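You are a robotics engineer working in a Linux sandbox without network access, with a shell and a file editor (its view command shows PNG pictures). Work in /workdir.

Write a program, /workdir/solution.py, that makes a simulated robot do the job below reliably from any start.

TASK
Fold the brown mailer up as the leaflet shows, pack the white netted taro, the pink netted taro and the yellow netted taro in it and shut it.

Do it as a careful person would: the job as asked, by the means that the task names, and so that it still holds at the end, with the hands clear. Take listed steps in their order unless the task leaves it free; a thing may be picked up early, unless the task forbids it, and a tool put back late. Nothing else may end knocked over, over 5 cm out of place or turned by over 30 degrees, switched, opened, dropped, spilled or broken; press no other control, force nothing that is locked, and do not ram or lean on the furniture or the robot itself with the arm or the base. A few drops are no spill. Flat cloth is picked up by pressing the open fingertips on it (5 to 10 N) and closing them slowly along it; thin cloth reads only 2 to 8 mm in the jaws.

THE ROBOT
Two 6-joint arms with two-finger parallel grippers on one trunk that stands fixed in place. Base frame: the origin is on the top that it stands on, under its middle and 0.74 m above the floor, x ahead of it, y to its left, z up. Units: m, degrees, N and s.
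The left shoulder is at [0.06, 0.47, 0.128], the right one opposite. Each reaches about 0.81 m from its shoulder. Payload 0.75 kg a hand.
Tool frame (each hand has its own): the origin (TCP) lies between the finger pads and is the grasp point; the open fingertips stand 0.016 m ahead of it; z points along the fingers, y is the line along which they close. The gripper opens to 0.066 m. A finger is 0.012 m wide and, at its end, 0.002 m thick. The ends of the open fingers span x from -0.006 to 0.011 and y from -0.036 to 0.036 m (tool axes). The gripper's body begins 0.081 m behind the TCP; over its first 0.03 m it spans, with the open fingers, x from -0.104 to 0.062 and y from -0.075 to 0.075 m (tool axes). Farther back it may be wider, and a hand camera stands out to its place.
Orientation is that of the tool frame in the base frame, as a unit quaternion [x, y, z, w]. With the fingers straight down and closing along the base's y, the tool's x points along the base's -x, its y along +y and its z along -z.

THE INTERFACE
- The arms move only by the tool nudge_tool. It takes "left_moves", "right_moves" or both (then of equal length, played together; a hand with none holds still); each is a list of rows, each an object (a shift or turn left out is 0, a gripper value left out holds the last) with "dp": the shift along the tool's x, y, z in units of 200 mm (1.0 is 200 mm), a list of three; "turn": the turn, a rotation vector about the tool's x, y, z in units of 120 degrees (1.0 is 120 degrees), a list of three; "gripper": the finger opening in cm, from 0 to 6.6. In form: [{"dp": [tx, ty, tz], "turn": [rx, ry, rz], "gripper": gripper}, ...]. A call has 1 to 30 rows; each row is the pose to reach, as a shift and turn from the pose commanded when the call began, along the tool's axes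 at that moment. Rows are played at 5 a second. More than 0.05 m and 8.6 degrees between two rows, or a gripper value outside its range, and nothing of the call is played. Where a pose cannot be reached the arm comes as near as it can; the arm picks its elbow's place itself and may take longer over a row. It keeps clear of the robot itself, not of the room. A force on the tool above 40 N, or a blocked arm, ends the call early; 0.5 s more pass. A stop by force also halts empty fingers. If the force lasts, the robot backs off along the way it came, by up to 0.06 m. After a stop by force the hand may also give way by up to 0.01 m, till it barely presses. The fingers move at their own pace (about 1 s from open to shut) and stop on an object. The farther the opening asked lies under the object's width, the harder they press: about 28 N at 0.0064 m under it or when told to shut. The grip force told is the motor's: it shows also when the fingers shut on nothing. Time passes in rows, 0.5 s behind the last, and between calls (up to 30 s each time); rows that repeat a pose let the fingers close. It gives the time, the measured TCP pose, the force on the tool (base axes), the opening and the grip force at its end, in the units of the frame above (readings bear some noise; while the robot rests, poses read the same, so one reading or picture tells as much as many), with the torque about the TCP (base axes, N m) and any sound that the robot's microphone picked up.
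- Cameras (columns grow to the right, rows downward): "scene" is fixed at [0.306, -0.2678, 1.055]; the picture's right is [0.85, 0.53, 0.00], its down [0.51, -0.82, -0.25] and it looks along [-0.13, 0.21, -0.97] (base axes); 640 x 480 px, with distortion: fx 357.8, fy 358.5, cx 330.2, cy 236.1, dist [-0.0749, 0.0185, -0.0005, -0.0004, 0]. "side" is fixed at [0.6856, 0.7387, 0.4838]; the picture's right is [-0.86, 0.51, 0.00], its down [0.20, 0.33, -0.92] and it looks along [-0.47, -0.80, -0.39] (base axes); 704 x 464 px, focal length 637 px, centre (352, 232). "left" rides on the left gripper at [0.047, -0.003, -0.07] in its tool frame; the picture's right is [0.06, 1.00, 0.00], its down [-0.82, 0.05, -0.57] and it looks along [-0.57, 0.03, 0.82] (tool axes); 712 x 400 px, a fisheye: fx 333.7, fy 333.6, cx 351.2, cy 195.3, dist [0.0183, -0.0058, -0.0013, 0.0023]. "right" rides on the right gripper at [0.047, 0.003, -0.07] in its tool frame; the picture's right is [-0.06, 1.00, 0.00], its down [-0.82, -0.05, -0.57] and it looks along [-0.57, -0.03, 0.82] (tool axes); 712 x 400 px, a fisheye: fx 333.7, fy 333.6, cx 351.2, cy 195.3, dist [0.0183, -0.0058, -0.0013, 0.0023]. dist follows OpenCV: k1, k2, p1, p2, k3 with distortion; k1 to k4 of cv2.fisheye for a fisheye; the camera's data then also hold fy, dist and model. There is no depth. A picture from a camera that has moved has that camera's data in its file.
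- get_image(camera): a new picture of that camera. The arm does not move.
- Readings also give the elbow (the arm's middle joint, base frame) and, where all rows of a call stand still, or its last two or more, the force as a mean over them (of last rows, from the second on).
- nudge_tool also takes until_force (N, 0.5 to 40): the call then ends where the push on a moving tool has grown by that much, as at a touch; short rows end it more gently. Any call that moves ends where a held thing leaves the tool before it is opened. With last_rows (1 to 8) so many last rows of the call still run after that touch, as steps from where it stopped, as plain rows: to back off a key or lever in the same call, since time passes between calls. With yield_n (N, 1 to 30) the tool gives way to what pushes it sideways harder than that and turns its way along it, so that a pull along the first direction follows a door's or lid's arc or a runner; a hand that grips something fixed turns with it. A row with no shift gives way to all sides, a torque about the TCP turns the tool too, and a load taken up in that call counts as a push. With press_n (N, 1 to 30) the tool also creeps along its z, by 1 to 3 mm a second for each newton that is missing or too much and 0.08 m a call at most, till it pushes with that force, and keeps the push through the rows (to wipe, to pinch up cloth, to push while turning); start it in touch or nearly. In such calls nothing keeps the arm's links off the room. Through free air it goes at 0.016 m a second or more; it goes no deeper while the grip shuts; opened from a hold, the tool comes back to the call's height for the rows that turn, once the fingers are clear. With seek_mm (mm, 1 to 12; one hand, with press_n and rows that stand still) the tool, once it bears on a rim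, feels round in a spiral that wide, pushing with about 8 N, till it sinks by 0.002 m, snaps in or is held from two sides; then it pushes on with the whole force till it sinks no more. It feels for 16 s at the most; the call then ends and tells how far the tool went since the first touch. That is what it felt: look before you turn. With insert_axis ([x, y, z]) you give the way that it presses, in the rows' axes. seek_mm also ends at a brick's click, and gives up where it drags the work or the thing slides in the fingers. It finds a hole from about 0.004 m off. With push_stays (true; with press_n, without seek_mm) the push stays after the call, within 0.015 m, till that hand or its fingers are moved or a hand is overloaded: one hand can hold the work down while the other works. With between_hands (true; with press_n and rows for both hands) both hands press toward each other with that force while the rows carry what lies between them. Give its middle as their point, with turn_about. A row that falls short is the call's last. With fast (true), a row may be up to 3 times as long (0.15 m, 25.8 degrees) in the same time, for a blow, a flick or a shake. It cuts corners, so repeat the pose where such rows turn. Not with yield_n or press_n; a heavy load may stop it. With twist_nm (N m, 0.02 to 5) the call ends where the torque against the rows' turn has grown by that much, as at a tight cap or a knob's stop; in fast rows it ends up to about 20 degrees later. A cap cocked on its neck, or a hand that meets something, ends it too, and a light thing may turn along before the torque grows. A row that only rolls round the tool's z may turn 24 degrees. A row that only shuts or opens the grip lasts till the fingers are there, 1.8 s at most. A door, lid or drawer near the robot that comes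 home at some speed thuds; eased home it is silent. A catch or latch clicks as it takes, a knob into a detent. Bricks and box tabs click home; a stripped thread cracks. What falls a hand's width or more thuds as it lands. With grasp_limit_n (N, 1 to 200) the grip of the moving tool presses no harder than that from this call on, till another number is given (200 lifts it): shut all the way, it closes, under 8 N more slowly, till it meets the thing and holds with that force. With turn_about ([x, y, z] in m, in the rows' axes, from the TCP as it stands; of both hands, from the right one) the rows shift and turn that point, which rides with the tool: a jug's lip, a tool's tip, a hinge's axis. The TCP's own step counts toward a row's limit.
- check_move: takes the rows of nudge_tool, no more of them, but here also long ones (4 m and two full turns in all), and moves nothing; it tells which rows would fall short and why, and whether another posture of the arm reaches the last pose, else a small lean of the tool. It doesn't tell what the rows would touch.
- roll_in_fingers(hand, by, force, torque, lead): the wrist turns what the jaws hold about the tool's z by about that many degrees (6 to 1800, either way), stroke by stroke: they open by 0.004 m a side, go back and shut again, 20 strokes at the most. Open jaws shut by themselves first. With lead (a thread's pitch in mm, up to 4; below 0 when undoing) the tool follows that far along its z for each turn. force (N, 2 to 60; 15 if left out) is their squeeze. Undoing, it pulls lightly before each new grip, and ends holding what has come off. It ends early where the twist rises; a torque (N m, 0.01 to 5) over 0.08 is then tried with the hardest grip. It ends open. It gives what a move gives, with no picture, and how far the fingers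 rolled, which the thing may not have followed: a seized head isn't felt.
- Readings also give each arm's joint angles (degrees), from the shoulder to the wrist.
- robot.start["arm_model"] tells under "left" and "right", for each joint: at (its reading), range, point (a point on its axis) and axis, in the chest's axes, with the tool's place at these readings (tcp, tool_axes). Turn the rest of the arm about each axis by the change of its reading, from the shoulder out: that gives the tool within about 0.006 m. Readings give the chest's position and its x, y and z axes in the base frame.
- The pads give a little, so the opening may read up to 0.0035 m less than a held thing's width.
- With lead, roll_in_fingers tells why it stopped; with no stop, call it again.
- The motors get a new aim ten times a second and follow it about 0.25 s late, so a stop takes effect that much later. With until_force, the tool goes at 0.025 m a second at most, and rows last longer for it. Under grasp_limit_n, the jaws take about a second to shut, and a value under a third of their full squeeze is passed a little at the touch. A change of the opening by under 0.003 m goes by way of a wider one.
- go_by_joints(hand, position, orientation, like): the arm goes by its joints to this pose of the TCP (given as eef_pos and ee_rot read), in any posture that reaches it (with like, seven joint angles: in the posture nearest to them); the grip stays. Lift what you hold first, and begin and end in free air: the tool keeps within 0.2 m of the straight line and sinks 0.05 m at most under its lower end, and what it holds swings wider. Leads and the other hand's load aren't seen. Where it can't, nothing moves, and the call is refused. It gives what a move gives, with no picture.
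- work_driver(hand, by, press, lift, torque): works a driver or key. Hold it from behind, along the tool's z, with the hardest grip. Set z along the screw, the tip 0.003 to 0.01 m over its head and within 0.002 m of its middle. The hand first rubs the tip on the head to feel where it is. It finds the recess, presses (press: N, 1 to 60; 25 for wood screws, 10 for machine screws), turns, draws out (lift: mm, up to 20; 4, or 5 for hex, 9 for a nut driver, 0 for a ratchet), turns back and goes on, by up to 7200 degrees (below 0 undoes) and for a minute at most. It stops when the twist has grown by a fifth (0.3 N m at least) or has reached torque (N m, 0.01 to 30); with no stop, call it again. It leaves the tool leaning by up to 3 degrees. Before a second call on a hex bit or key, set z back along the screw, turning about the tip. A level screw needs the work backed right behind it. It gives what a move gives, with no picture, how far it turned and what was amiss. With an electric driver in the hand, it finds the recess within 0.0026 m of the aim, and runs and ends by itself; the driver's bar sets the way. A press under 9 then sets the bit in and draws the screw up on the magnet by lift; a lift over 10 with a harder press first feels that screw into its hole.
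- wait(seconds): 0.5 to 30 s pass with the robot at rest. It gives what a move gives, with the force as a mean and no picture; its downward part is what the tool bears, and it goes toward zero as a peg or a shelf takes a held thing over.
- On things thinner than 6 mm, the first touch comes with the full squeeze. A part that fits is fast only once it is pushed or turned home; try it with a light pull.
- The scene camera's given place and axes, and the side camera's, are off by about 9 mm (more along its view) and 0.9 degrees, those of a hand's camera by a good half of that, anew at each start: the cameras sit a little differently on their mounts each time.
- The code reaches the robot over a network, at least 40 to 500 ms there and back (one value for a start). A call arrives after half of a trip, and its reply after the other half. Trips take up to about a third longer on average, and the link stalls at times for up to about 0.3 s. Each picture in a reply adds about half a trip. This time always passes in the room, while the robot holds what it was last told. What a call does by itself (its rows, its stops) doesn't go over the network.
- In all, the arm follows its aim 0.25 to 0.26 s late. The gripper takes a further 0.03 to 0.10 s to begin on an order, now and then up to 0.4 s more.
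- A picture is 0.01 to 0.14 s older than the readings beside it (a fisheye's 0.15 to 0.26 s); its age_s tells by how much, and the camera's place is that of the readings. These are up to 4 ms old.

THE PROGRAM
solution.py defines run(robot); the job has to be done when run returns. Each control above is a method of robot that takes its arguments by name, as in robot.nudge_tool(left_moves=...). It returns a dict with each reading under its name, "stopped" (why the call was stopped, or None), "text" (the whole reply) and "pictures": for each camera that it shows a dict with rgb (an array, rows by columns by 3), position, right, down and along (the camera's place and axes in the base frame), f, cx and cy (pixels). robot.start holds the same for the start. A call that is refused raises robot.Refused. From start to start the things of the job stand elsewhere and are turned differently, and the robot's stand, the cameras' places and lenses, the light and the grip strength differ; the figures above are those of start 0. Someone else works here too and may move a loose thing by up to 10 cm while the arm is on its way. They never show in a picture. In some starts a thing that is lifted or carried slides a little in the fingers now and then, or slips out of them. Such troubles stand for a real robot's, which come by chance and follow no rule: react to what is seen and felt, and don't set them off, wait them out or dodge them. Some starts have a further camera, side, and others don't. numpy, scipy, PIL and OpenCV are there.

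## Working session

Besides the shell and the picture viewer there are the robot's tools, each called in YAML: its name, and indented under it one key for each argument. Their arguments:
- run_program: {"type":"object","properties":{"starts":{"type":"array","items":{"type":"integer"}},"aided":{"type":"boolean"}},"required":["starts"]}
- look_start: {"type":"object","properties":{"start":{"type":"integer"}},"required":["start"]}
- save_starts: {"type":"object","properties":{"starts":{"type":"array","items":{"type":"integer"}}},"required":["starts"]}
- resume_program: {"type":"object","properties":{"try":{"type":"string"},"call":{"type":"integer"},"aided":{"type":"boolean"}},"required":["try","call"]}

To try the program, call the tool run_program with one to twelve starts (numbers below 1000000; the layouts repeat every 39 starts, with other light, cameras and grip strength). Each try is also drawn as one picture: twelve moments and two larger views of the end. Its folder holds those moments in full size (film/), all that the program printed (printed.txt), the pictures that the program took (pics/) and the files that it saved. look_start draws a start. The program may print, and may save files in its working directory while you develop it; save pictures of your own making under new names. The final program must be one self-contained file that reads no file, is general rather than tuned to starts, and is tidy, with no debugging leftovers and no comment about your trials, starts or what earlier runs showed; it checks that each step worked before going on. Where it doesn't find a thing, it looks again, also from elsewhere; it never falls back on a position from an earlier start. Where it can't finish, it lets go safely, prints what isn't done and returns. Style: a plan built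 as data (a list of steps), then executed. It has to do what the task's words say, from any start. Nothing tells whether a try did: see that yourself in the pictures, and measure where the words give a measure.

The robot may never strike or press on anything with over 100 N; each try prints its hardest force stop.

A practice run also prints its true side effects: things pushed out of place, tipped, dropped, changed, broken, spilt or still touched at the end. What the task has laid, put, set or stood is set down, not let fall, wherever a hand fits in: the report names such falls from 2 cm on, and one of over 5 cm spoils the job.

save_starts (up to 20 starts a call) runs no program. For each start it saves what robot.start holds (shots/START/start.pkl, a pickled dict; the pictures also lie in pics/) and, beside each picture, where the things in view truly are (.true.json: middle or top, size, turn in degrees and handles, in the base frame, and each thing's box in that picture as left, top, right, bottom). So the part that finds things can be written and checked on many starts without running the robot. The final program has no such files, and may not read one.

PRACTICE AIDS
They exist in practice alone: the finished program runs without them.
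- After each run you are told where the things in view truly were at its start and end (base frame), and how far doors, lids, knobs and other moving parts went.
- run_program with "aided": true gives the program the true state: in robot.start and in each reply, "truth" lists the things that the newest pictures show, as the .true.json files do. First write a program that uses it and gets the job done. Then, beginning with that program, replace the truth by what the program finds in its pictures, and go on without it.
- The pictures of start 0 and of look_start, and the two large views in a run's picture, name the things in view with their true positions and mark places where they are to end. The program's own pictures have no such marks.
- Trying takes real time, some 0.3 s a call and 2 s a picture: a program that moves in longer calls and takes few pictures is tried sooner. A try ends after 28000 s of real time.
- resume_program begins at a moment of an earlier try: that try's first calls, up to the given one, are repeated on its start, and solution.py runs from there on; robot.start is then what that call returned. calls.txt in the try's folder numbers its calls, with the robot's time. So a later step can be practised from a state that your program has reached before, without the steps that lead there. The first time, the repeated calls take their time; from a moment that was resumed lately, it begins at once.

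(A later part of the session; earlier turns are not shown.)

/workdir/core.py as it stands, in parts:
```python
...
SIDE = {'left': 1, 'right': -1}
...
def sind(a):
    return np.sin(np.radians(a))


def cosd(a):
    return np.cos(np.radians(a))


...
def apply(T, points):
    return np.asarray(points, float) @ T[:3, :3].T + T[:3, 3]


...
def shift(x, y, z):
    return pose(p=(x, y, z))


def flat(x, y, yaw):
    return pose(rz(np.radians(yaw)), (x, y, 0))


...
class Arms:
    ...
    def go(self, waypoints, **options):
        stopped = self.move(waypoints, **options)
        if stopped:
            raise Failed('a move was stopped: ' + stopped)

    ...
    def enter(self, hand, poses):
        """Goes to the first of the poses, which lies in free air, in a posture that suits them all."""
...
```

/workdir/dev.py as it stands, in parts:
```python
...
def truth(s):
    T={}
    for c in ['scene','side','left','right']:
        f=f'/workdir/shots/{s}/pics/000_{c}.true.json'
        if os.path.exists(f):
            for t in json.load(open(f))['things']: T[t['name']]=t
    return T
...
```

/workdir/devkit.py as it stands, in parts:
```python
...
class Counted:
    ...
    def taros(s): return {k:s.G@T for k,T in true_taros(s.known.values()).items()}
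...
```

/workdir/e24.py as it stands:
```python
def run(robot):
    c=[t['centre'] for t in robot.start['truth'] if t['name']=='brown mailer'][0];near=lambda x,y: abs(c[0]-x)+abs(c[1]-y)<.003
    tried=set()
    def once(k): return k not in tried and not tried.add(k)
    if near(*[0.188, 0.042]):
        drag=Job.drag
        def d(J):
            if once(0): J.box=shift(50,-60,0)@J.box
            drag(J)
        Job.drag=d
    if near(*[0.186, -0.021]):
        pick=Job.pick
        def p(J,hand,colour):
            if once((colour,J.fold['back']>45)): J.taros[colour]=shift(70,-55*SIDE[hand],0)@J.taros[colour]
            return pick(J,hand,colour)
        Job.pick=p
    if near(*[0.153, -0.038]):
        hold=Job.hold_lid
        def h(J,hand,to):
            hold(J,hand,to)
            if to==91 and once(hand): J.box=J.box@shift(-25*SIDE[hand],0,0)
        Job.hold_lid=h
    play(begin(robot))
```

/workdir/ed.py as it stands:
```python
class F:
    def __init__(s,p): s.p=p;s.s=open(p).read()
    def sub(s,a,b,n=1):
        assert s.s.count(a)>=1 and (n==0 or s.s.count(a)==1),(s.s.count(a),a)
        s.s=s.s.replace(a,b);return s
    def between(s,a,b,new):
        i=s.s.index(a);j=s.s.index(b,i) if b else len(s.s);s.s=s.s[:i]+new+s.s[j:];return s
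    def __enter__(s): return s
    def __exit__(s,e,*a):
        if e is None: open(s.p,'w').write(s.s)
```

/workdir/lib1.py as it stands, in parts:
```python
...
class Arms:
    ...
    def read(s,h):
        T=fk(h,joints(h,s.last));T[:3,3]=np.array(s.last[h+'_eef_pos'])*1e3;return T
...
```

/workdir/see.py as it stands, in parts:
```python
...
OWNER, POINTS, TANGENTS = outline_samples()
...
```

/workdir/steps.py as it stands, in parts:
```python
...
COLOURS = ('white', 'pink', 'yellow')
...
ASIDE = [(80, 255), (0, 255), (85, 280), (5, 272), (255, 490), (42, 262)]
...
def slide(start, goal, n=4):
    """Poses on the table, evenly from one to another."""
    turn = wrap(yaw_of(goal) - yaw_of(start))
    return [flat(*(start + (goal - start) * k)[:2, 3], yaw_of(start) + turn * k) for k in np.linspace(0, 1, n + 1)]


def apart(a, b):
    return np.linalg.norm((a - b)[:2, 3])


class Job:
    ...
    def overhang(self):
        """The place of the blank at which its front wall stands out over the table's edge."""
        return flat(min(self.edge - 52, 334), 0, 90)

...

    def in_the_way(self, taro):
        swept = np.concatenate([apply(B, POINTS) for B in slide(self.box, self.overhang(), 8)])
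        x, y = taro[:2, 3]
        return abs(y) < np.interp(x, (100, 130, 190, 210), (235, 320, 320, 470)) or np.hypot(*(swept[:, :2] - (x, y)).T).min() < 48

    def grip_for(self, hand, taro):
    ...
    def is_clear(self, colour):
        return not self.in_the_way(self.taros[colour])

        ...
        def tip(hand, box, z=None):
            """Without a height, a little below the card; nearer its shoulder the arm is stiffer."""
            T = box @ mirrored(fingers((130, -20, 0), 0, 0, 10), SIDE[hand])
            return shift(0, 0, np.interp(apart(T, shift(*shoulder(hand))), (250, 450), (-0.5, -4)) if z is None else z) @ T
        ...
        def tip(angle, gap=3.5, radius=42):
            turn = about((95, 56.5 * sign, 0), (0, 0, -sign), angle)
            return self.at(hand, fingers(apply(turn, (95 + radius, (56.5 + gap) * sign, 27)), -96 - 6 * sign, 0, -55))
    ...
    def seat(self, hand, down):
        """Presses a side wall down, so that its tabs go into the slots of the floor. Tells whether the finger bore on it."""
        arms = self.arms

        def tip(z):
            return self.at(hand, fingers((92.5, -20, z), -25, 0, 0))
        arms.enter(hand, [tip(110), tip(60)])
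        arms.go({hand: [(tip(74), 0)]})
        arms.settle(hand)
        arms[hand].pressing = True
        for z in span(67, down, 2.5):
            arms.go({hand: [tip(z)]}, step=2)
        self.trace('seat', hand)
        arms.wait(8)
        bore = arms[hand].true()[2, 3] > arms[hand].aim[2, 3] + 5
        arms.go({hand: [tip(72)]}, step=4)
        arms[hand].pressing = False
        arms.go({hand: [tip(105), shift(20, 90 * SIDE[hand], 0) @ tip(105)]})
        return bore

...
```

```bash
cd /workdir && cat plan.py devkit.py dry.py mk.py lg.py
```

```text
# ---------------------------------------------------------------- the plan
# A step is an action with its arguments. Its creases are looked for after it, done tells from what was last seen
# whether it has worked, and its needs are earlier steps that must still hold before each attempt.

Step = namedtuple('Step', 'what act arguments creases done needs', defaults=[()])
ATTEMPTS = 4


def folding(what, act, arguments, crease, least, *others, needs=()):
    return Step(what, act, arguments, (crease, *others), lambda job, *_: job.fold[crease] >= least, needs)


CLEAR = [Step(f'move the {c} taro out of the way', Job.put_aside, (c,), (), Job.is_clear) for c in COLOURS]
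EARS = {(ear, hand): folding(f'fold in the {hand} {ear}', Job.fold_ear, (hand, ear), (ear, SIDE[hand]), 68, needs=CLEAR)
        for ear in ('back ear', 'front ear') for hand in HANDS}


def side_wall(hand):
    outer, *others = ((name, SIDE[hand]) for name in ('outer', 'top', 'inner', 'back ear', 'front ear'))
    return [folding(f'roll over the {hand} side wall', Job.roll_side, (hand,), outer, 78, *others,
                    needs=[*CLEAR, EARS['back ear', hand], EARS['front ear', hand]]),
            Step(f'lock the {hand} side wall', Job.lock_side, (hand,), (outer,), Job.is_locked)]


PLAN = [
    Step('find the flat mailer', Job.survey, (), (), lambda job: job.box is not None),
    *[Step(f'find the {c} taro', Job.find, (c,), (), lambda job, c: c in job.taros) for c in COLOURS],
    *CLEAR,
    Step("slide the mailer to the table's edge", Job.drag, (), (), Job.overhangs, CLEAR),
    folding('fold up the front wall', Job.raise_front, (), 'front', 50, needs=CLEAR),
    folding('make the front wall stay upright', Job.set_front, (), 'front', 84, needs=CLEAR),
    folding('fold up the back wall', Job.raise_back, (), 'back', 45, ('back ear', 1), needs=CLEAR),
    folding('make the back wall stay upright', Job.set_back, (), 'back', 80, needs=CLEAR),
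    *EARS.values(),
    *side_wall('right'),
    *side_wall('left'),
    *[Step(f'pack the {c} taro', Job.pack, (c, *spot), (), lambda job, c, *_: job.is_packed(c))
      for c, spot in zip(COLOURS, ((-45, -6), (0, 19), (45, -6)))],
    *[folding(f'fold in the {hand} wing of the lid', Job.fold_wing, (hand,), ('wing', SIDE[hand]), 68) for hand in HANDS[::-1]],
    folding('bend the tuck flap', Job.bend_tuck, (), 'tuck', 36),
    folding('tuck the lid in', Job.shut, (), 'lid', 70, 'tuck', ('wing', 1), ('wing', -1)),
    Step('press the lid shut', Job.press_lid, (), ('lid',), lambda job: job.lid_pressed and job.fold['lid'] >= 82),
]


def carry_out(job, step):
    """Tries a step till it is seen to have worked."""
    def went_well(action, *arguments):
        try:
            action(job, *arguments)
            return True
        except (Failed, job.robot.Refused) as trouble:
            print(f'Trouble in "{step.what}": {trouble}')
            return False
    for _ in range(ATTEMPTS):
        if step.done(job, *step.arguments):
            return True
        if not all(carry_out(job, need) for need in step.needs):
            return False
        went_well(step.act, *step.arguments)
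        went_well(Job.recover)
        if job.box is not None and not (went_well(Job.look, *step.creases) or went_well(Job.look_from_elsewhere)):
            return False
    return step.done(job, *step.arguments)


def run(robot):
    job = Job(robot)
    for number, step in enumerate(PLAN):
        if not carry_out(job, step):
            print('Not done: ' + '; '.join(rest.what for rest in PLAN[number:]))
            return
    print('The mailer is folded, packed and shut.')

# ================================================================ development aids
import pickle, base64, time, sys, traceback
KEY={'front wall':'front','back wall':'back','lid':'lid','tuck flap':'tuck',**{f'{w} {a}':(b,s) for w,s in(('right',1),('left',-1)) for a,b in (('front ear','front ear'),('back ear','back ear'),('outer wall','outer'),('wall top','top'),('inner wall','inner'),('lid wing','wing'))}}
def short(k): return k if isinstance(k,str) else ''.join(w[0] for w in k[0].split())+'-+'[k[1]>0]
DRY=False;TRUTH=False;VAR={}
class Counted:
    def __init__(s,r,n=0): s.r=r;s.n=n;s.start=r.start;s.Refused=r.Refused;s.known={};s.prev={};s.G=np.eye(4);s.take(r.start)
    def take(s,o):
        if o.get('truth'): s.truth=o['truth'];s.known.update({t['name']:t for t in s.truth})
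    def __getattr__(s,k):
        f=getattr(s.r,k)
        def g(**kw):
            s.n+=1;o=f(**kw);s.take(o)
            for l in o.get('text','').splitlines():
                if l.startswith('heard'): print('   #%d'%s.n,l[:60])
            if o.get('stopped'): print('   #%d stopped'%s.n,o['stopped'][:110])
            return o
        return g
    def box(s): return s.G@true_box(s.truth if any(t['name']=='brown mailer' for t in s.truth) else s.known.values())
    def fold(s): return {KEY[n[13:]]:t['now'] for n,t in s.known.items() if n[13:] in KEY}
    def taros(s): return {k:s.G@T for k,T in true_taros(s.known.values()).items()}
def true_box(truth):
    F={'front wall':(0,-56.5),'back wall':(0,56.5),'left outer wall':(-98.3,0),'right outer wall':(98.3,0)};a=[];b=[];y=None
    for t in truth:
        if t['name']=='brown mailer': y=np.radians(t['yaw']);a.append(0);b.append(complex(*t['centre'][:2])*1e3)
        elif t['name'][13:] in F: a.append(complex(*F[t['name'][13:]]));b.append(complex(*t['pivot'][:2])*1e3)
    a=np.array(a);b=np.array(b);r=((b-b.mean())*np.conj(a-a.mean())).sum()+(np.exp(1j*y)*4000 if y is not None else 0);r/=abs(r);c=b.mean()-r*a.mean()
    return pose(rz(np.angle(r)),[c.real,c.imag,0])
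def true_taros(truth): return {t['name'].split()[0]:flat(t['centre'][0]*1e3,t['centre'][1]*1e3,t['yaw']) for t in truth if t['name'].endswith('netted taro') and 'goal' not in t['name']}
def xyw(T): return np.r_[T[:2,3],yaw_of(T)]
def fm(v,d=0): return '('+' '.join(f'{x:.{d}f}' for x in v)+')'
def show(tag,J,hs=()):
    R=J.robot;A=J.arms;o=[]
    if R.known:
        o.append('d'+fm(xyw(inv(J.box)@R.box())));t=R.known['brown mailer']['tilt'];o+=[f't{t}']*(t>0)
        for k,v in R.fold().items():
            if abs(v-R.prev.get(k,0))>2.5: R.prev[k]=v;o.append(f'{short(k)}={v:.0f}')
    for h in hs:
        P=[2.7,0,16];e=apply(inv(J.box)@A[h].true(),P)-apply(inv(J.box)@A[h].aim,P)
        o.append(f'|e{fm(e)} F{fm(J.box[:3,:3].T@A.force(h))} g{A.opening(h):.0f}')
    print(f"[{tag} #{R.n}]",' '.join(o))
def _trace(J,tag,*hs):
    if DRY: return
    if J.robot.known: J.arms.call('get_image',camera='scene')
    show(tag,J,hs)
def _note(J,c,score,T):
    e=xyw(inv(J.robot.taros()[c])@T) if c in J.robot.taros() else np.zeros(3);e[2]=wrap(e[2],180);print(f'   {c} {score:.2f} err{fm(e)}')
Job.trace=_trace;Job.note=_note
_look,_survey,_view=Job.look,Job.survey,Job.view
def _survey2(J):
    R=J.robot
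    if DRY: J.jump_home();J.box=R.box();J.edge=356;J.scene=np.eye(4);return
    _survey(J)
    if R.known: R.G=J.box@inv(R.box())
    print('survey',fm(xyw(J.box)),'edge',J.edge,'gauge',fm(xyw(R.G),1))
def _view2(J,c):
    if DRY: return J
    v=_view(J,c);R=J.robot;J.seen.append(dict(n=R.n,camera=c,T=v.T.copy(),doubt=v.doubt,lens={k:x for k,x in v.lens.items() if k!='rgb'},png=cv2.imencode('.png',v.lens['rgb'])[1],taros=R.taros()));return v
def _look2(J,*creases,**kw):
    R=J.robot
    if DRY: return
    guess=J.box,dict(J.fold);k=len(J.seen)
    try: _look(J,*creases,**kw)
    finally:
        B,F=(R.box(),R.fold()) if R.known else (None,None);J.looks.append(dict(n=R.n,views=list(range(k,len(J.seen))),guess=guess,creases=creases,locked=set(J.locked),box=B,fold=F,got=(J.box,dict(J.fold))))
    if not R.known: print(f'[look #{R.n}]',fm(xyw(J.box)),' '.join(f'{short(k)}={J.fold[k]:.0f}' for k in creases));return
    show('look '+fm(xyw(B))+''.join(f' !{short(k)}{J.fold.get(k,0)-F[k]:+.0f}' for k in F if abs(J.fold.get(k,0)-F[k])>(3 if k in('front','back','lid') else 7)),J)
    if TRUTH: J.box,J.fold=B,{**J.fold,**F}
Job.survey=_survey2;Job.look=_look2;Job.view=_view2;Job.seen=[];Job.looks=[];Job.last=None
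_find_taro=find_taro
def find_taro(view,colour,near=None,within=150):
    if not DRY: return _find_taro(view,colour,near,within)
    T=view.taros.get(colour,view.robot.taros()[colour])
    return 1,T if within==150 else flat(*near,0)
_search=search
def search(views,box,fold,creases): return (box,fold) if DRY else _search(views,box,fold,creases)
def mark(name,J):
    A=J.arms
    pickle.dump(dict(n=J.robot.n,arm={h:A[h].__dict__ for h in HANDS},reply={k:v for k,v in A.reply.items() if k!='pictures'},R={k:getattr(J.robot,k) for k in('G','known','prev')},
        job={k:v for k,v in J.__dict__.items() if k not in('robot','arms')}),open(f'mark_{name}.pkl','wb'))
def begin(robot):
    S=pickle.loads(base64.b64decode(STATE)) if 'STATE' in globals() else None
    J=Job.last=Job(Counted(robot,S['n'] if S else 0))
    if S:
        J.__dict__.update(S['job']);J.robot.__dict__.update(S['R'])
        for h in HANDS: J.arms[h].__dict__.update(S['arm'][h])
    return J
def play(J,first=0,last=99):
    out=sys.stdout
    if not DRY: sys.stdout=open('log.txt','w',buffering=1)
    try:
        for k,step in list(enumerate(PLAN))[first:last+1]:
            print('==',k,step.what)
            def act(*a):
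                try: getattr(Job,step.act.__name__.strip('_2'))(*a)
                except Exception as e: print('EXC',repr(e)[:60],[f'{f.name}:{f.lineno}' for f in traceback.extract_tb(e.__traceback__)][1:5],file=sys.stderr if DRY else sys.stdout);DRY or show('exc',J,HANDS);raise
            if not carry_out(J,step._replace(act=act)): print('GAVE UP',k,file=sys.stderr if DRY else sys.stdout);break
            mark(k,J)
        else: print('ALL DONE')
    except Exception as e:
        print('CRASH',repr(e)[:200],[f'{f.name}:{f.lineno}' for f in traceback.extract_tb(e.__traceback__)][1:6],file=sys.stderr if DRY else sys.stdout)
    if J.robot.known and not DRY: print('END',{short(k):round(v) for k,v in J.robot.fold().items()},[fm(xyw(inv(J.robot.box())@T)) for T in J.robot.taros().values()])
    sys.stdout=out;pickle.dump((J.seen,J.looks),open('seen.pkl','wb'))
def pick_var(robot,options):
    VAR.update(options[int(abs(robot.start['left_eef_pos'][0])*1e4)%len(options)]);print(VAR)
"""dry run of solution.py on a kinematic mock: catches joint limits, table and hand-hand clearance"""
import base64,sys,pickle,numpy as np,io,contextlib,os,cv2,inspect
from dev import truth,start
import lib1 as L
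def grid(x,y,z,d=9): return np.stack(np.meshgrid(*[np.linspace(a,b,int((b-a)/d)+2) for a,b in (x,y,z)]),-1).reshape(-1,3)
PARTS=(((-104,-61),(-21,21),(-125,-85)),((-61,-25),(-21,21),(-115,-90)),((-14,18),(-75,75),(-112,-81)),((35,62),(-16,16),(-90,-66)),((-25,25),(-30,30),(-260,-112)))
BODY=np.vstack([grid(*p) for p in PARTS]);COARSE=np.vstack([grid(*p,30) for p in PARTS])
def fing(g): return np.array([(x,s*(g/2+t),z) for s in(-1,1) for z in np.linspace(16,-80,13) for k in[(16-z)/70] for x in(-2.3-11*min(k,1),7.7+20*min(k,1)) for t in(0,2+22*k)])
LOW=[]
class Mock:
    class Refused(Exception): pass
    def __init__(s,n,rep=None):
        s.start=dict(rep or start(n));s.start['truth']=list(truth(n).values());s.last=dict(s.start);s.n=0
        s.q={h:L.joints(h,s.start) for h in L.HANDS};s.g={h:s.start[h+'_opening']*1e3 for h in L.HANDS};s.t=s.start['clock']
        s.T={h:L.fk(h,s.q[h]) for h in L.HANDS}
        for h in L.HANDS: s.T[h][:3,3]=np.array(s.start[h+'_eef_pos'])*1e3
    def rep(s):
        r=dict(s.last);r['stopped']=None;r['clock']=round(s.t,1);r['text']=''
        for h in L.HANDS:
            q=s.q[h].copy()
            if h=='left': q[[0,3,5]]*=-1
            q[2]+=np.pi/2;q=np.degrees(q);r[h+'_joint angles']=[q[0],q[1],0,*q[2:]];r[h+'_eef_pos']=list(s.T[h][:3,3]/1e3);r[h+'_opening']=max(s.g[h],2,getattr(s,'lim',0))/1e3
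        return r
    def begin(s):
        s.n+=1;s.worst=s.low=1e9;s.hits=set();s.where=[f.function for f in inspect.stack(0) if f.filename=='solution.py' and f.function not in('g','go','move','run','play','call','act','carry_out','went_well','<lambda>')][::-1];s.free='enter' in s.where or 'jump' in s.where
    def check(s,M):
        J=G['Job'].last;T={h:G['corrected'](h,s.q[h],J.arms[h].error) for h in L.HANDS}
        C={h:L.app(T[h],np.vstack([COARSE,fing(s.g[h])[::3]])) for h in L.HANDS}
        s.worst=min(s.worst,np.sqrt(((C['left'][:,None]-C['right'][None])**2).sum(-1).min()))
        for h in M:
            s.low=min(s.low,C[h][:len(COARSE),2].min())
            if s.where[0] not in('pack','put_aside','fold_wing','shut'): LOW.append(C[h][C[h][:,2]<48])
            if J.box is None: continue
            D=L.app(T[h],np.vstack([BODY,fing(s.g[h])]) if s.free else BODY)
            for name,P in G['panel_poses'](J.fold).items():
                P=L.app(L.inv(J.box@P),D);o=np.array(G['PANELS'][name][3],np.float32);e=12*s.free;m=(np.abs(P[:,2]-1.5)<6+e)&(P[:,0]>o[:,0].min()-e)&(P[:,0]<o[:,0].max()+e)&(P[:,1]>o[:,1].min()-e)&(P[:,1]<o[:,1].max()+e)
                if any(cv2.pointPolygonTest(o,(float(p[0]),float(p[1])),True)>=-e for p in P[m]): s.hits.add((h,name))
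    def end(s,M):
        if s.worst<18 or s.low<10 or s.hits: print(f'!! {s.n}','>'.join(s.where),f'apart {s.worst:.0f} low {s.low:.0f}',s.hits or '',file=sys.stderr)
        if V: print(s.n,'>'.join(s.where),{h:np.round(np.degrees(s.q[h])).astype(int).tolist() for h in M},round(s.worst),round(s.low),file=sys.stderr)
        return s.rep()
    def nudge_tool(s,left_moves=None,right_moves=None,**kw):
        s.begin();M={h:m for h,m in(('left',left_moves),('right',right_moves)) if m};T0=dict(s.T)
        if 'grasp_limit_n' in kw: s.lim={8:9,12:9,15:40}.get(kw['grasp_limit_n'],0)
        for i in range(len(next(iter(M.values())))):
            for h,m in M.items():
                r=m[i];T=T0[h]@L.pose(L.spin(np.radians(np.array(r.get('turn',[0,0,0]))*120)),np.array(r.get('dp',[0,0,0]))*200)
                D=L.inv(s.T[h])@T
                if np.linalg.norm(D[:3,3])>50 or np.degrees(np.linalg.norm(L.rotvec(D[:3,:3])))>8.6: print('!! row too long',s.n,i,h,file=sys.stderr)
                s.T[h]=T;q=L.ik(h,T,s.q[h])
                if np.abs(q-s.q[h]).max()>0.5: print('!! joint jump',s.n,i,h,np.round(np.degrees(q)),file=sys.stderr)
                s.q[h]=q;s.g[h]=r.get('gripper',s.g[h]/10)*10
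            s.check(M);s.t+=.2
        s.t+=.6;r=s.end(M);r['text']='heard: click' if 'latch' in s.where else '';return r
    def go_by_joints(s,hand,position,orientation,like):
        s.begin();s.T[hand]=L.pose(L.Rotation.from_quat(orientation).as_matrix(),np.array(position)*1e3);a=s.q[hand];b=L.ik(hand,s.T[hand],L.joints(hand,{hand+'_joint angles':like}))
        if np.abs(a-b).max()>.1 and 'survey' not in s.where[0]: print('jump',s.n,'>'.join(s.where),hand,np.round(np.degrees(a)),np.round(np.degrees(b)),file=sys.stderr)
        for k in np.linspace(0,1,2+int(np.abs(a-b).max()*10)): s.q[hand]=a+(b-a)*k;s.check([hand])
        s.t+=3;return s.end([hand])
    def check_move(s,**k): s.n+=1;return dict(s.rep(),text='every row is in reach')
    def wait(s,seconds): s.n+=1;s.t+=seconds;return s.rep()
    def get_image(s,camera): s.n+=1;return s.rep()
V='-v' in sys.argv
if __name__=='__main__':
    n=int(sys.argv[1]) if len(sys.argv)>1 and sys.argv[1].isdigit() else 6
    src=open('/workdir/solution.py').read();os.makedirs('/tmp/dry',exist_ok=True);os.chdir('/tmp/dry')
    G={};exec(compile(src,'solution.py','exec'),G);G['DRY']=True
    S=pickle.loads(base64.b64decode(G['STATE'])) if 'STATE' in G else None
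    m=Mock(n,S and S['reply'])
    if S:
        m.n=S['n']
        for h in L.HANDS: m.q[h]=S['arm'][h]['sent'];m.T[h]=L.fk(h,m.q[h]);S['arm'][h]['read']=m.q[h];S['arm'][h]['sag']=np.zeros(6)
        G['STATE']=base64.b64encode(pickle.dumps(S))
    G['Arm'].play=lambda s,q:np.zeros(6)
    with contextlib.redirect_stdout(io.StringIO() if '-p' not in sys.argv else sys.stdout): G['run'](m)
    print('dry ok',m.n,'calls',round(m.t),'s')
    if '-l' in sys.argv:
        P=np.vstack(LOW)
        for y in range(-440,440,40):
            k=(P[:,1]>=y)&(P[:,1]<y+40)
            if k.any(): print(y,P[k,0].min().round(),P[k,0].max().round(),end='; ')
"""mk.py exp.py [RUN MARK [START]]: builds solution.py, embedding a saved state"""
import sys,glob,base64,pickle,os,subprocess
parts=[p for p in ('core.py','model.py','see.py','steps.py','plan.py','devkit.py') if os.path.exists(p)]
src=''.join(open(p).read() for p in parts);n='6'
if len(sys.argv)>3:
    run=sorted(glob.glob(f'runs/{int(sys.argv[2]):03d}_start'+(sys.argv[4] if len(sys.argv)>4 else '*')))[0];b=open(f'{run}/mark_{sys.argv[3]}.pkl','rb').read()
    src+=f"STATE={base64.b64encode(b)!r}\n";print('resume',run.split('/')[1],'call',pickle.loads(b)['n'])
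open('solution.py','w').write(src+open(sys.argv[1]).read())
"""lg.py RUN [START] [first] [last]: troubles of all starts, or part of one log"""
import sys,glob,re
run=int(sys.argv[1])
if len(sys.argv)==2:
    for f in sorted(glob.glob(f'runs/{run:03d}_start*/log.txt')):
        print('--',f.split('/')[1]);k=''
        for l in open(f):
            if l.startswith('=='): k=l.split()[1]
            elif re.match('Trouble|GAVE|CRASH|END|ALL',l) or 'stopped' in l and 'left the tool' not in l: print(' ',k,re.sub('Trouble in ".*?": ','',l.strip())[:230])
else:
    a=int(sys.argv[3]) if len(sys.argv)>3 else 0;b=int(sys.argv[4]) if len(sys.argv)>4 else a if len(sys.argv)>3 else 99;k=0
    for l in open(f'runs/{run:03d}_start{sys.argv[2]}/log.txt'):
        if l.startswith('=='): k=int(l.split()[1])
        if a<=k<=b: print(l.rstrip()[:170])
```

```bash
cd /workdir && python - <<'E'
from ed import F
with F('steps.py') as f:
    f.sub("""        arms.enter(hand, [tip(110), tip(60)])
        arms.go({hand: [(tip(74), 0)]})
""","""        beside = shift(20, 90 * SIDE[hand], 0) @ tip(105)
        arms.enter(hand, [beside, tip(105), tip(60)])
        arms.go({hand: [(None, 0), tip(105), tip(74)]})
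""")
    f.sub("arms.go({hand: [tip(105), shift(20, 90 * SIDE[hand], 0) @ tip(105)]})","arms.go({hand: [tip(105), beside]})")
E
python mk.py e24.py; for n in 23 24 26; do echo "--- $n"; OMP_NUM_THREADS=1 timeout 280 python dry.py $n 2>&1 | cut -c1-200; done
```

```text
--- 23
jump 61 raise_front>enter>jump right [  2. -30.  40.  35.  81. -93.] [  23.   20.    1. -119.  -77.  109.]
!! 62 raise_front>send apart 463 low -40 
!! 63 raise_front>send apart 464 low -37 
!! 64 raise_front>grip_card>send apart 466 low -28 
!! 65 raise_front>send apart 435 low -18 
jump 72 raise_front>let_go>park>jump_home>jump right [   2.  -30.   40. -145.  -81.   87.] [  2. -30.  40.  35.  81. -93.]
!! 82 set_front>overfold>send apart 297 low 7 {('right', 'back')}
jump 98 raise_back>pinch_flat_ear>enter>jump left [ -2. -30.  40. -35.  81.  93.] [-62.  -6.  77.   2. -58.  85.]
jump 123 raise_back>let_go>park>jump_home>jump left [ -2. -30.  40. 145. -81. -87.] [ -2. -30.  40. -35.  81.  93.]
jump 395 fold_wing>enter>jump right [  2. -30.  40.  35.  81. -93.] [ 40. -32.  66.  89.  44.  65.]
!! 443 shut>send apart 208 low 177 {('right', 'tuck')}
!! 456 shut>send apart 73 low 134 {('right', 'tuck')}
!! 457 shut>send apart 59 low 136 {('right', 'tuck')}
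!! 458 shut>hold_lid_down>send apart 53 low 123 {('right', 'tuck'), ('right', 'lid')}
dry ok 467 calls 1049 s
--- 24
jump 61 raise_front>enter>jump right [  2. -30.  40.  35.  81. -93.] [  23.   20.    1. -119.  -77.  109.]
!! 62 raise_front>send apart 463 low -40 
!! 63 raise_front>send apart 464 low -37 
!! 64 raise_front>grip_card>send apart 466 low -28 
!! 65 raise_front>send apart 435 low -18 
jump 72 raise_front>let_go>park>jump_home>jump right [   2.  -30.   40. -145.  -81.   87.] [  2. -30.  40.  35.  81. -93.]
!! 82 set_front>overfold>send apart 297 low 7 {('right', 'back')}
jump 98 raise_back>pinch_flat_ear>enter>jump left [ -2. -30.  40. -35.  81.  93.] [-62.  -6.  77.   2. -58.  85.]
jump 123 raise_back>let_go>park>jump_home>jump left [ -2. -30.  40. 145. -81. -87.] [ -2. -30.  40. -35.  81.  93.]
!! 373 pack>p>pick>enter>send apart 447 low 173 {('left', ('wing', 1))}
!! 375 pack>p>pick>enter>send apart 454 low 118 {('left', ('wing', 1))}
!! 376 pack>p>pick>send apart 464 low 63 {('left', ('wing', 1))}
!! 377 pack>p>pick>send apart 470 low 63 {('left', ('wing', 1))}
!! 379 pack>carry>send apart 468 low 71 {('left', ('wing', 1))}
jump 395 fold_wing>enter>jump right [  2. -30.  40.  35.  81. -93.] [ 40. -32.  66.  89.  44.  65.]
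!! 443 shut>send apart 208 low 177 {('right', 'tuck')}
!! 456 shut>send apart 73 low 134 {('right', 'tuck')}
!! 457 shut>send apart 59 low 136 {('right', 'tuck')}
!! 458 shut>hold_lid_down>send apart 53 low 123 {('right', 'lid'), ('right', 'tuck')}
dry ok 467 calls 1056 s
--- 26
EXC Failed('there is no room for the pink taro') ['put_aside:1070', 'move_aside:1061']
jump 83 raise_front>enter>jump right [  2. -30.  40.  35.  81. -93.] [  23.   20.    1. -119.  -77.  109.]
!! 84 raise_front>send apart 463 low -40 
!! 85 raise_front>send apart 464 low -37 
!! 86 raise_front>grip_card>send apart 466 low -28 
!! 87 raise_front>send apart 435 low -18 
jump 94 raise_front>let_go>park>jump_home>jump right [   2.  -30.   40. -145.  -81.   87.] [  2. -30.  40.  35.  81. -93.]
!! 104 set_front>overfold>send apart 297 low 7 {('right', 'back')}
jump 120 raise_back>pinch_flat_ear>enter>jump left [ -2. -30.  40. -35.  81.  93.] [-62.  -6.  77.   2. -58.  85.]
jump 145 raise_back>let_go>park>jump_home>jump left [ -2. -30.  40. 145. -81. -87.] [ -2. -30.  40. -35.  81.  93.]
jump 439 fold_wing>enter>jump right [  2. -30.  40.  35.  81. -93.] [ 40. -32.  66.  89.  44.  65.]
!! 487 shut>send apart 208 low 177 {('right', 'tuck')}
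!! 500 shut>send apart 73 low 134 {('right', 'tuck')}
!! 501 shut>send apart 59 low 136 {('right', 'tuck')}
!! 502 shut>hold_lid_down>send apart 53 low 123 {('right', 'lid'), ('right', 'tuck')}
dry ok 511 calls 1128 s
```

```bash
cd /workdir && cat > t40.py <<'E'
import numpy as np
from dev import truth
src=''.join(open(p).read() for p in ('core.py','model.py','see.py','steps.py','plan.py'))
G={};exec(src,G)
import re
for n in range(39):
    t=truth(n)
    tar={k.split()[0]:np.round(np.array(v['centre'][:2])*1e3) for k,v in t.items() if k.endswith('netted taro') and 'goal' not in k}
    m=t['brown mailer']
    print(n,np.round(np.array(m['centre'][:2])*1e3),m['yaw'],{k:tuple(int(x) for x in v) for k,v in tar.items()})
E
python t40.py; cat jumps0.py | head -50
```

```text
0 [207. -14.] 57.0 {'white': (287, -323), 'pink': (22, -268), 'yellow': (166, 330)}
1 [250.  28.] 62.0 {'white': (185, -227), 'pink': (104, -348), 'yellow': (266, 283)}
2 [255. -71.] 71.0 {'white': (277, -376), 'pink': (115, -260), 'yellow': (217, 283)}
3 [204. -49.] 53.0 {'white': (289, -246), 'pink': (143, -300), 'yellow': (292, 206)}
4 [210.  25.] 97.0 {'white': (256, -270), 'pink': (20, -159), 'yellow': (154, 281)}
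5 [197. 126.] 83.0 {'white': (277, -214), 'pink': (120, -236), 'yellow': (216, 404)}
6 [242.  -9.] 87.0 {'white': (170, -352), 'pink': (31, -230), 'yellow': (46, 275)}
7 [194.  28.] 112.0 {'white': (277, -233), 'pink': (49, -259), 'yellow': (284, 383)}
8 [232. -49.] 76.0 {'white': (268, -319), 'pink': (37, -264), 'yellow': (213, 312)}
9 [168.  29.] 116.0 {'white': (209, -334), 'pink': (57, -274), 'yellow': (101, 312)}
10 [277.  10.] 118.0 {'white': (263, -300), 'pink': (23, -166), 'yellow': (77, 286)}
11 [213. -15.] 58.0 {'white': (235, -293), 'pink': (287, -202), 'yellow': (272, 270)}
12 [239. -16.] 103.0 {'white': (169, -199), 'pink': (15, -249), 'yellow': (276, 207)}
13 [301.  25.] 95.0 {'white': (262, -326), 'pink': (188, -163), 'yellow': (182, 261)}
14 [189.  74.] 117.0 {'white': (245, -187), 'pink': (96, -282), 'yellow': (254, 291)}
15 [215.  12.] 93.0 {'white': (263, -312), 'pink': (18, -235), 'yellow': (190, 263)}
16 [170. -66.] 78.0 {'white': (219, -407), 'pink': (5, -288), 'yellow': (16, 196)}
17 [193.   4.] 99.0 {'white': (147, -263), 'pink': (10, -256), 'yellow': (-6, 243)}
18 [201.  14.] 106.0 {'white': (267, -258), 'pink': (109, -174), 'yellow': (157, 286)}
19 [211.   9.] 110.0 {'white': (280, -223), 'pink': (5, -225), 'yellow': (169, 331)}
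20 [244.  45.] 72.0 {'white': (295, -163), 'pink': (90, -256), 'yellow': (181, 272)}
21 [186.  21.] 73.0 {'white': (92, -335), 'pink': (225, -211), 'yellow': (272, 297)}
22 [194. 127.] 82.0 {'white': (188, -180), 'pink': (29, -174), 'yellow': (232, 397)}
23 [188.  42.] 56.0 {'white': (259, -184), 'pink': (16, -230), 'yellow': (265, 383)}
24 [186. -21.] 60.0 {'white': (279, -256), 'pink': (169, -252), 'yellow': (148, 220)}
25 [194. -62.] 121.0 {'white': (200, -315), 'pink': (71, -334), 'yellow': (31, 307)}
26 [153. -38.] 73.0 {'white': (173, -304), 'pink': (28, -289), 'yellow': (79, 233)}
27 [293.  40.] 90.0 {'white': (275, -207), 'pink': (176, -246), 'yellow': (252, 293)}
28 [278.  36.] 100.0 {'white': (285, -236), 'pink': (156, -186), 'yellow': (213, 420)}
29 [208. 131.] 62.0 {'white': (141, -241), 'pink': (29, -135), 'yellow': (309, 372)}
30 [282. -74.] 91.0 {'white': (111, -352), 'pink': (81, -258), 'yellow': (265, 317)}
31 [207. -23.] 62.0 {'white': (232, -289), 'pink': (114, -343), 'yellow': (198, 263)}
32 [171.  49.] 62.0 {'white': (177, -212), 'pink': (3, -231), 'yellow': (208, 268)}
33 [238.  63.] 95.0 {'white': (227, -328), 'pink': (57, -273), 'yellow': (96, 334)}
34 [223.  39.] 76.0 {'white': (156, -322), 'pink': (163, -226), 'yellow': (97, 325)}
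35 [248.  -7.] 109.0 {'white': (227, -264), 'pink': (78, -265), 'yellow': (333, 306)}
36 [209.  -2.] 94.0 {'white': (152, -311), 'pink': (44, -248), 'yellow': (141, 273)}
37 [231.   8.] 97.0 {'white': (277, -283), 'pink': (130, -211), 'yellow': (98, 244)}
38 [200.  60.] 94.0 {'white': (289, -106), 'pink': (24, -232), 'yellow': (80, 268)}
import sys
from lib2 import *
from dev import truth
for f in sorted(sum([glob.glob(f'runs/{int(a):03d}_start*/seen.pkl') for a in sys.argv[1:]],[])):
    n=int(re.search(r'start(\d+)',f)[1]);seen,looks=pickle.load(open(f,'rb'));t=truth(n%39);log=open(f.replace('seen.pkl','log.txt')).read()
    if not seen: continue
    d=[np.hypot(*(T[:2,3]-np.array(t[c+' netted taro']['centre'][:2])*1e3)) for c,T in seen[0]['taros'].items() if c+' netted taro' in t]
    m=re.search(r'survey \((\S+) (\S+)',log);b=np.hypot(*(np.array([float(m[1]),float(m[2])])-np.array(t['brown mailer']['centre'][:2])*1e3))
    print(f.split('/')[1],fm(d),round(b),end='; ')
```

```bash
cd /workdir && ls -d runs/*start26 runs/*start65 2>/dev/null; cat > t41.py <<'E'
import numpy as np, itertools
from dev import truth
src=''.join(open(p).read() for p in ('core.py','model.py','see.py','steps.py','plan.py'))
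G={};exec(src,G);globals().update({k:v for k,v in G.items() if not k.startswith('__')})
rng=np.random.default_rng(0)
class J(Job):
    def __init__(s): s.fold={'back':0}
for n in range(39):
    t=truth(n);bad=0;out=None
    for edge in (306,331,356,406):
      for k in range(10):
        j=J();j.edge=edge;m=t['brown mailer']
        j.box=flat(*(np.array(m['centre'][:2])*1e3+rng.normal(0,3,2)),m['yaw'])
        j.taros={k.split()[0]:flat(*(np.array(v['centre'][:2])*1e3+rng.normal(0,4,2)),v['yaw']) for k,v in t.items() if k.endswith('netted taro') and 'goal' not in k}
        for c in COLOURS:
            if j.is_clear(c): continue
            hand='left' if j.taros[c][1,3]>0 else 'right'
            spots=[T for T in (flat(x,y*SIDE[hand],90) for x,y in ASIDE) if all(apart(T,o)>78 for cc,o in j.taros.items() if cc!=c)]
            spots=[T for T in spots if not j.in_the_way(T)]
            if not spots: bad+=1;out=(edge,c,{c:np.round(T[:2,3]).tolist() for c,T in j.taros.items()});break
            j.taros[c]=spots[0]@shift(*rng.normal(0,2,2),0)
    if bad: print(n,bad,out)
E
python t41.py
```

```text
25 11 (406, 'pink', {'white': [258.0, -491.0], 'pink': [77.0, -331.0], 'yellow': [37.0, 311.0]})
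26 21 (406, 'pink', {'white': [256.0, -493.0], 'pink': [32.0, -289.0], 'yellow': [77.0, 234.0]})
```

```bash
cd /workdir && python - <<'E'
from ed import F
with F('steps.py') as f:
    f.sub("""    def in_the_way(self, taro):
        swept = np.concatenate([apply(B, POINTS) for B in slide(self.box, self.overhang(), 8)])
        x, y = taro[:2, 3]
        return abs(y) < np.interp(x, (100, 130, 190, 210), (235, 320, 320, 470)) or np.hypot(*(swept[:, :2] - (x, y)).T).min() < 48
""","""    def in_the_way(self, taro, lying=False):
        \"\"\"Whether the hands or the sliding blank pass a place. A taro already lying there may stay if the blank recedes.\"\"\"
        x, y = taro[:2, 3]
        gaps = [np.hypot(*(apply(B, POINTS)[:, :2] - (x, y)).T).min() for B in slide(self.box, self.overhang(), 24)]
        return (abs(y) < np.interp(x, (100, 130, 190, 210), (235, 320, 320, 470))
                or min(gaps) < (np.clip(gaps[0] - 3, 20, 48) if lying else 48))
""")
    f.sub("return not self.in_the_way(self.taros[colour])","return not self.in_the_way(self.taros[colour], True)")
E
python t41.py; cat > t42.py <<'E'
exec(open('t41.py').read().split('for n in range')[0])
import collections
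cnt=collections.Counter();tot=0
for n in range(39):
    t=truth(n)
    for k in range(25):
        j=J();j.edge=rng.choice([306,331,356,406]);m=t['brown mailer']
        j.box=flat(*(np.array(m['centre'][:2])*1e3+rng.normal(0,3,2)),m['yaw'])
        j.taros={k.split()[0]:flat(*(np.array(v['centre'][:2])*1e3+rng.normal(0,4,2)),v['yaw']) for k,v in t.items() if k.endswith('netted taro') and 'goal' not in k}
        c=rng.choice(COLOURS);a=rng.uniform(0,360);j.taros[c]=shift(80*cosd(a),80*sind(a),0)@j.taros[c];tot+=1
        for c in COLOURS:
            if j.is_clear(c): continue
            hand='left' if j.taros[c][1,3]>0 else 'right'
            spots=[T for T in (flat(x,y*SIDE[hand],90) for x,y in ASIDE) if all(apart(T,o)>78 for cc,o in j.taros.items() if cc!=c)]
            spots=[T for T in spots if not j.in_the_way(T)]
            if not spots: cnt[n]+=1;break
            j.taros[c]=spots[0]@shift(*rng.normal(0,2,2),0)
print(tot,cnt)
E
python t42.py
```

```text
975 Counter({26: 6, 25: 3})
```

```bash
cd /workdir && python mk.py e24.py; for n in 25 26; do echo "--- $n"; OMP_NUM_THREADS=1 timeout 280 python dry.py $n 2>&1 | grep -v "^jump\|raise_front\|shut>" | cut -c1-200; done
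```

```text
--- 25
!! 52 set_front>overfold>send apart 297 low 7 {('right', 'back')}
dry ok 437 calls 1003 s
--- 26
!! 67 set_front>overfold>send apart 297 low 7 {('right', 'back')}
dry ok 474 calls 1060 s
```

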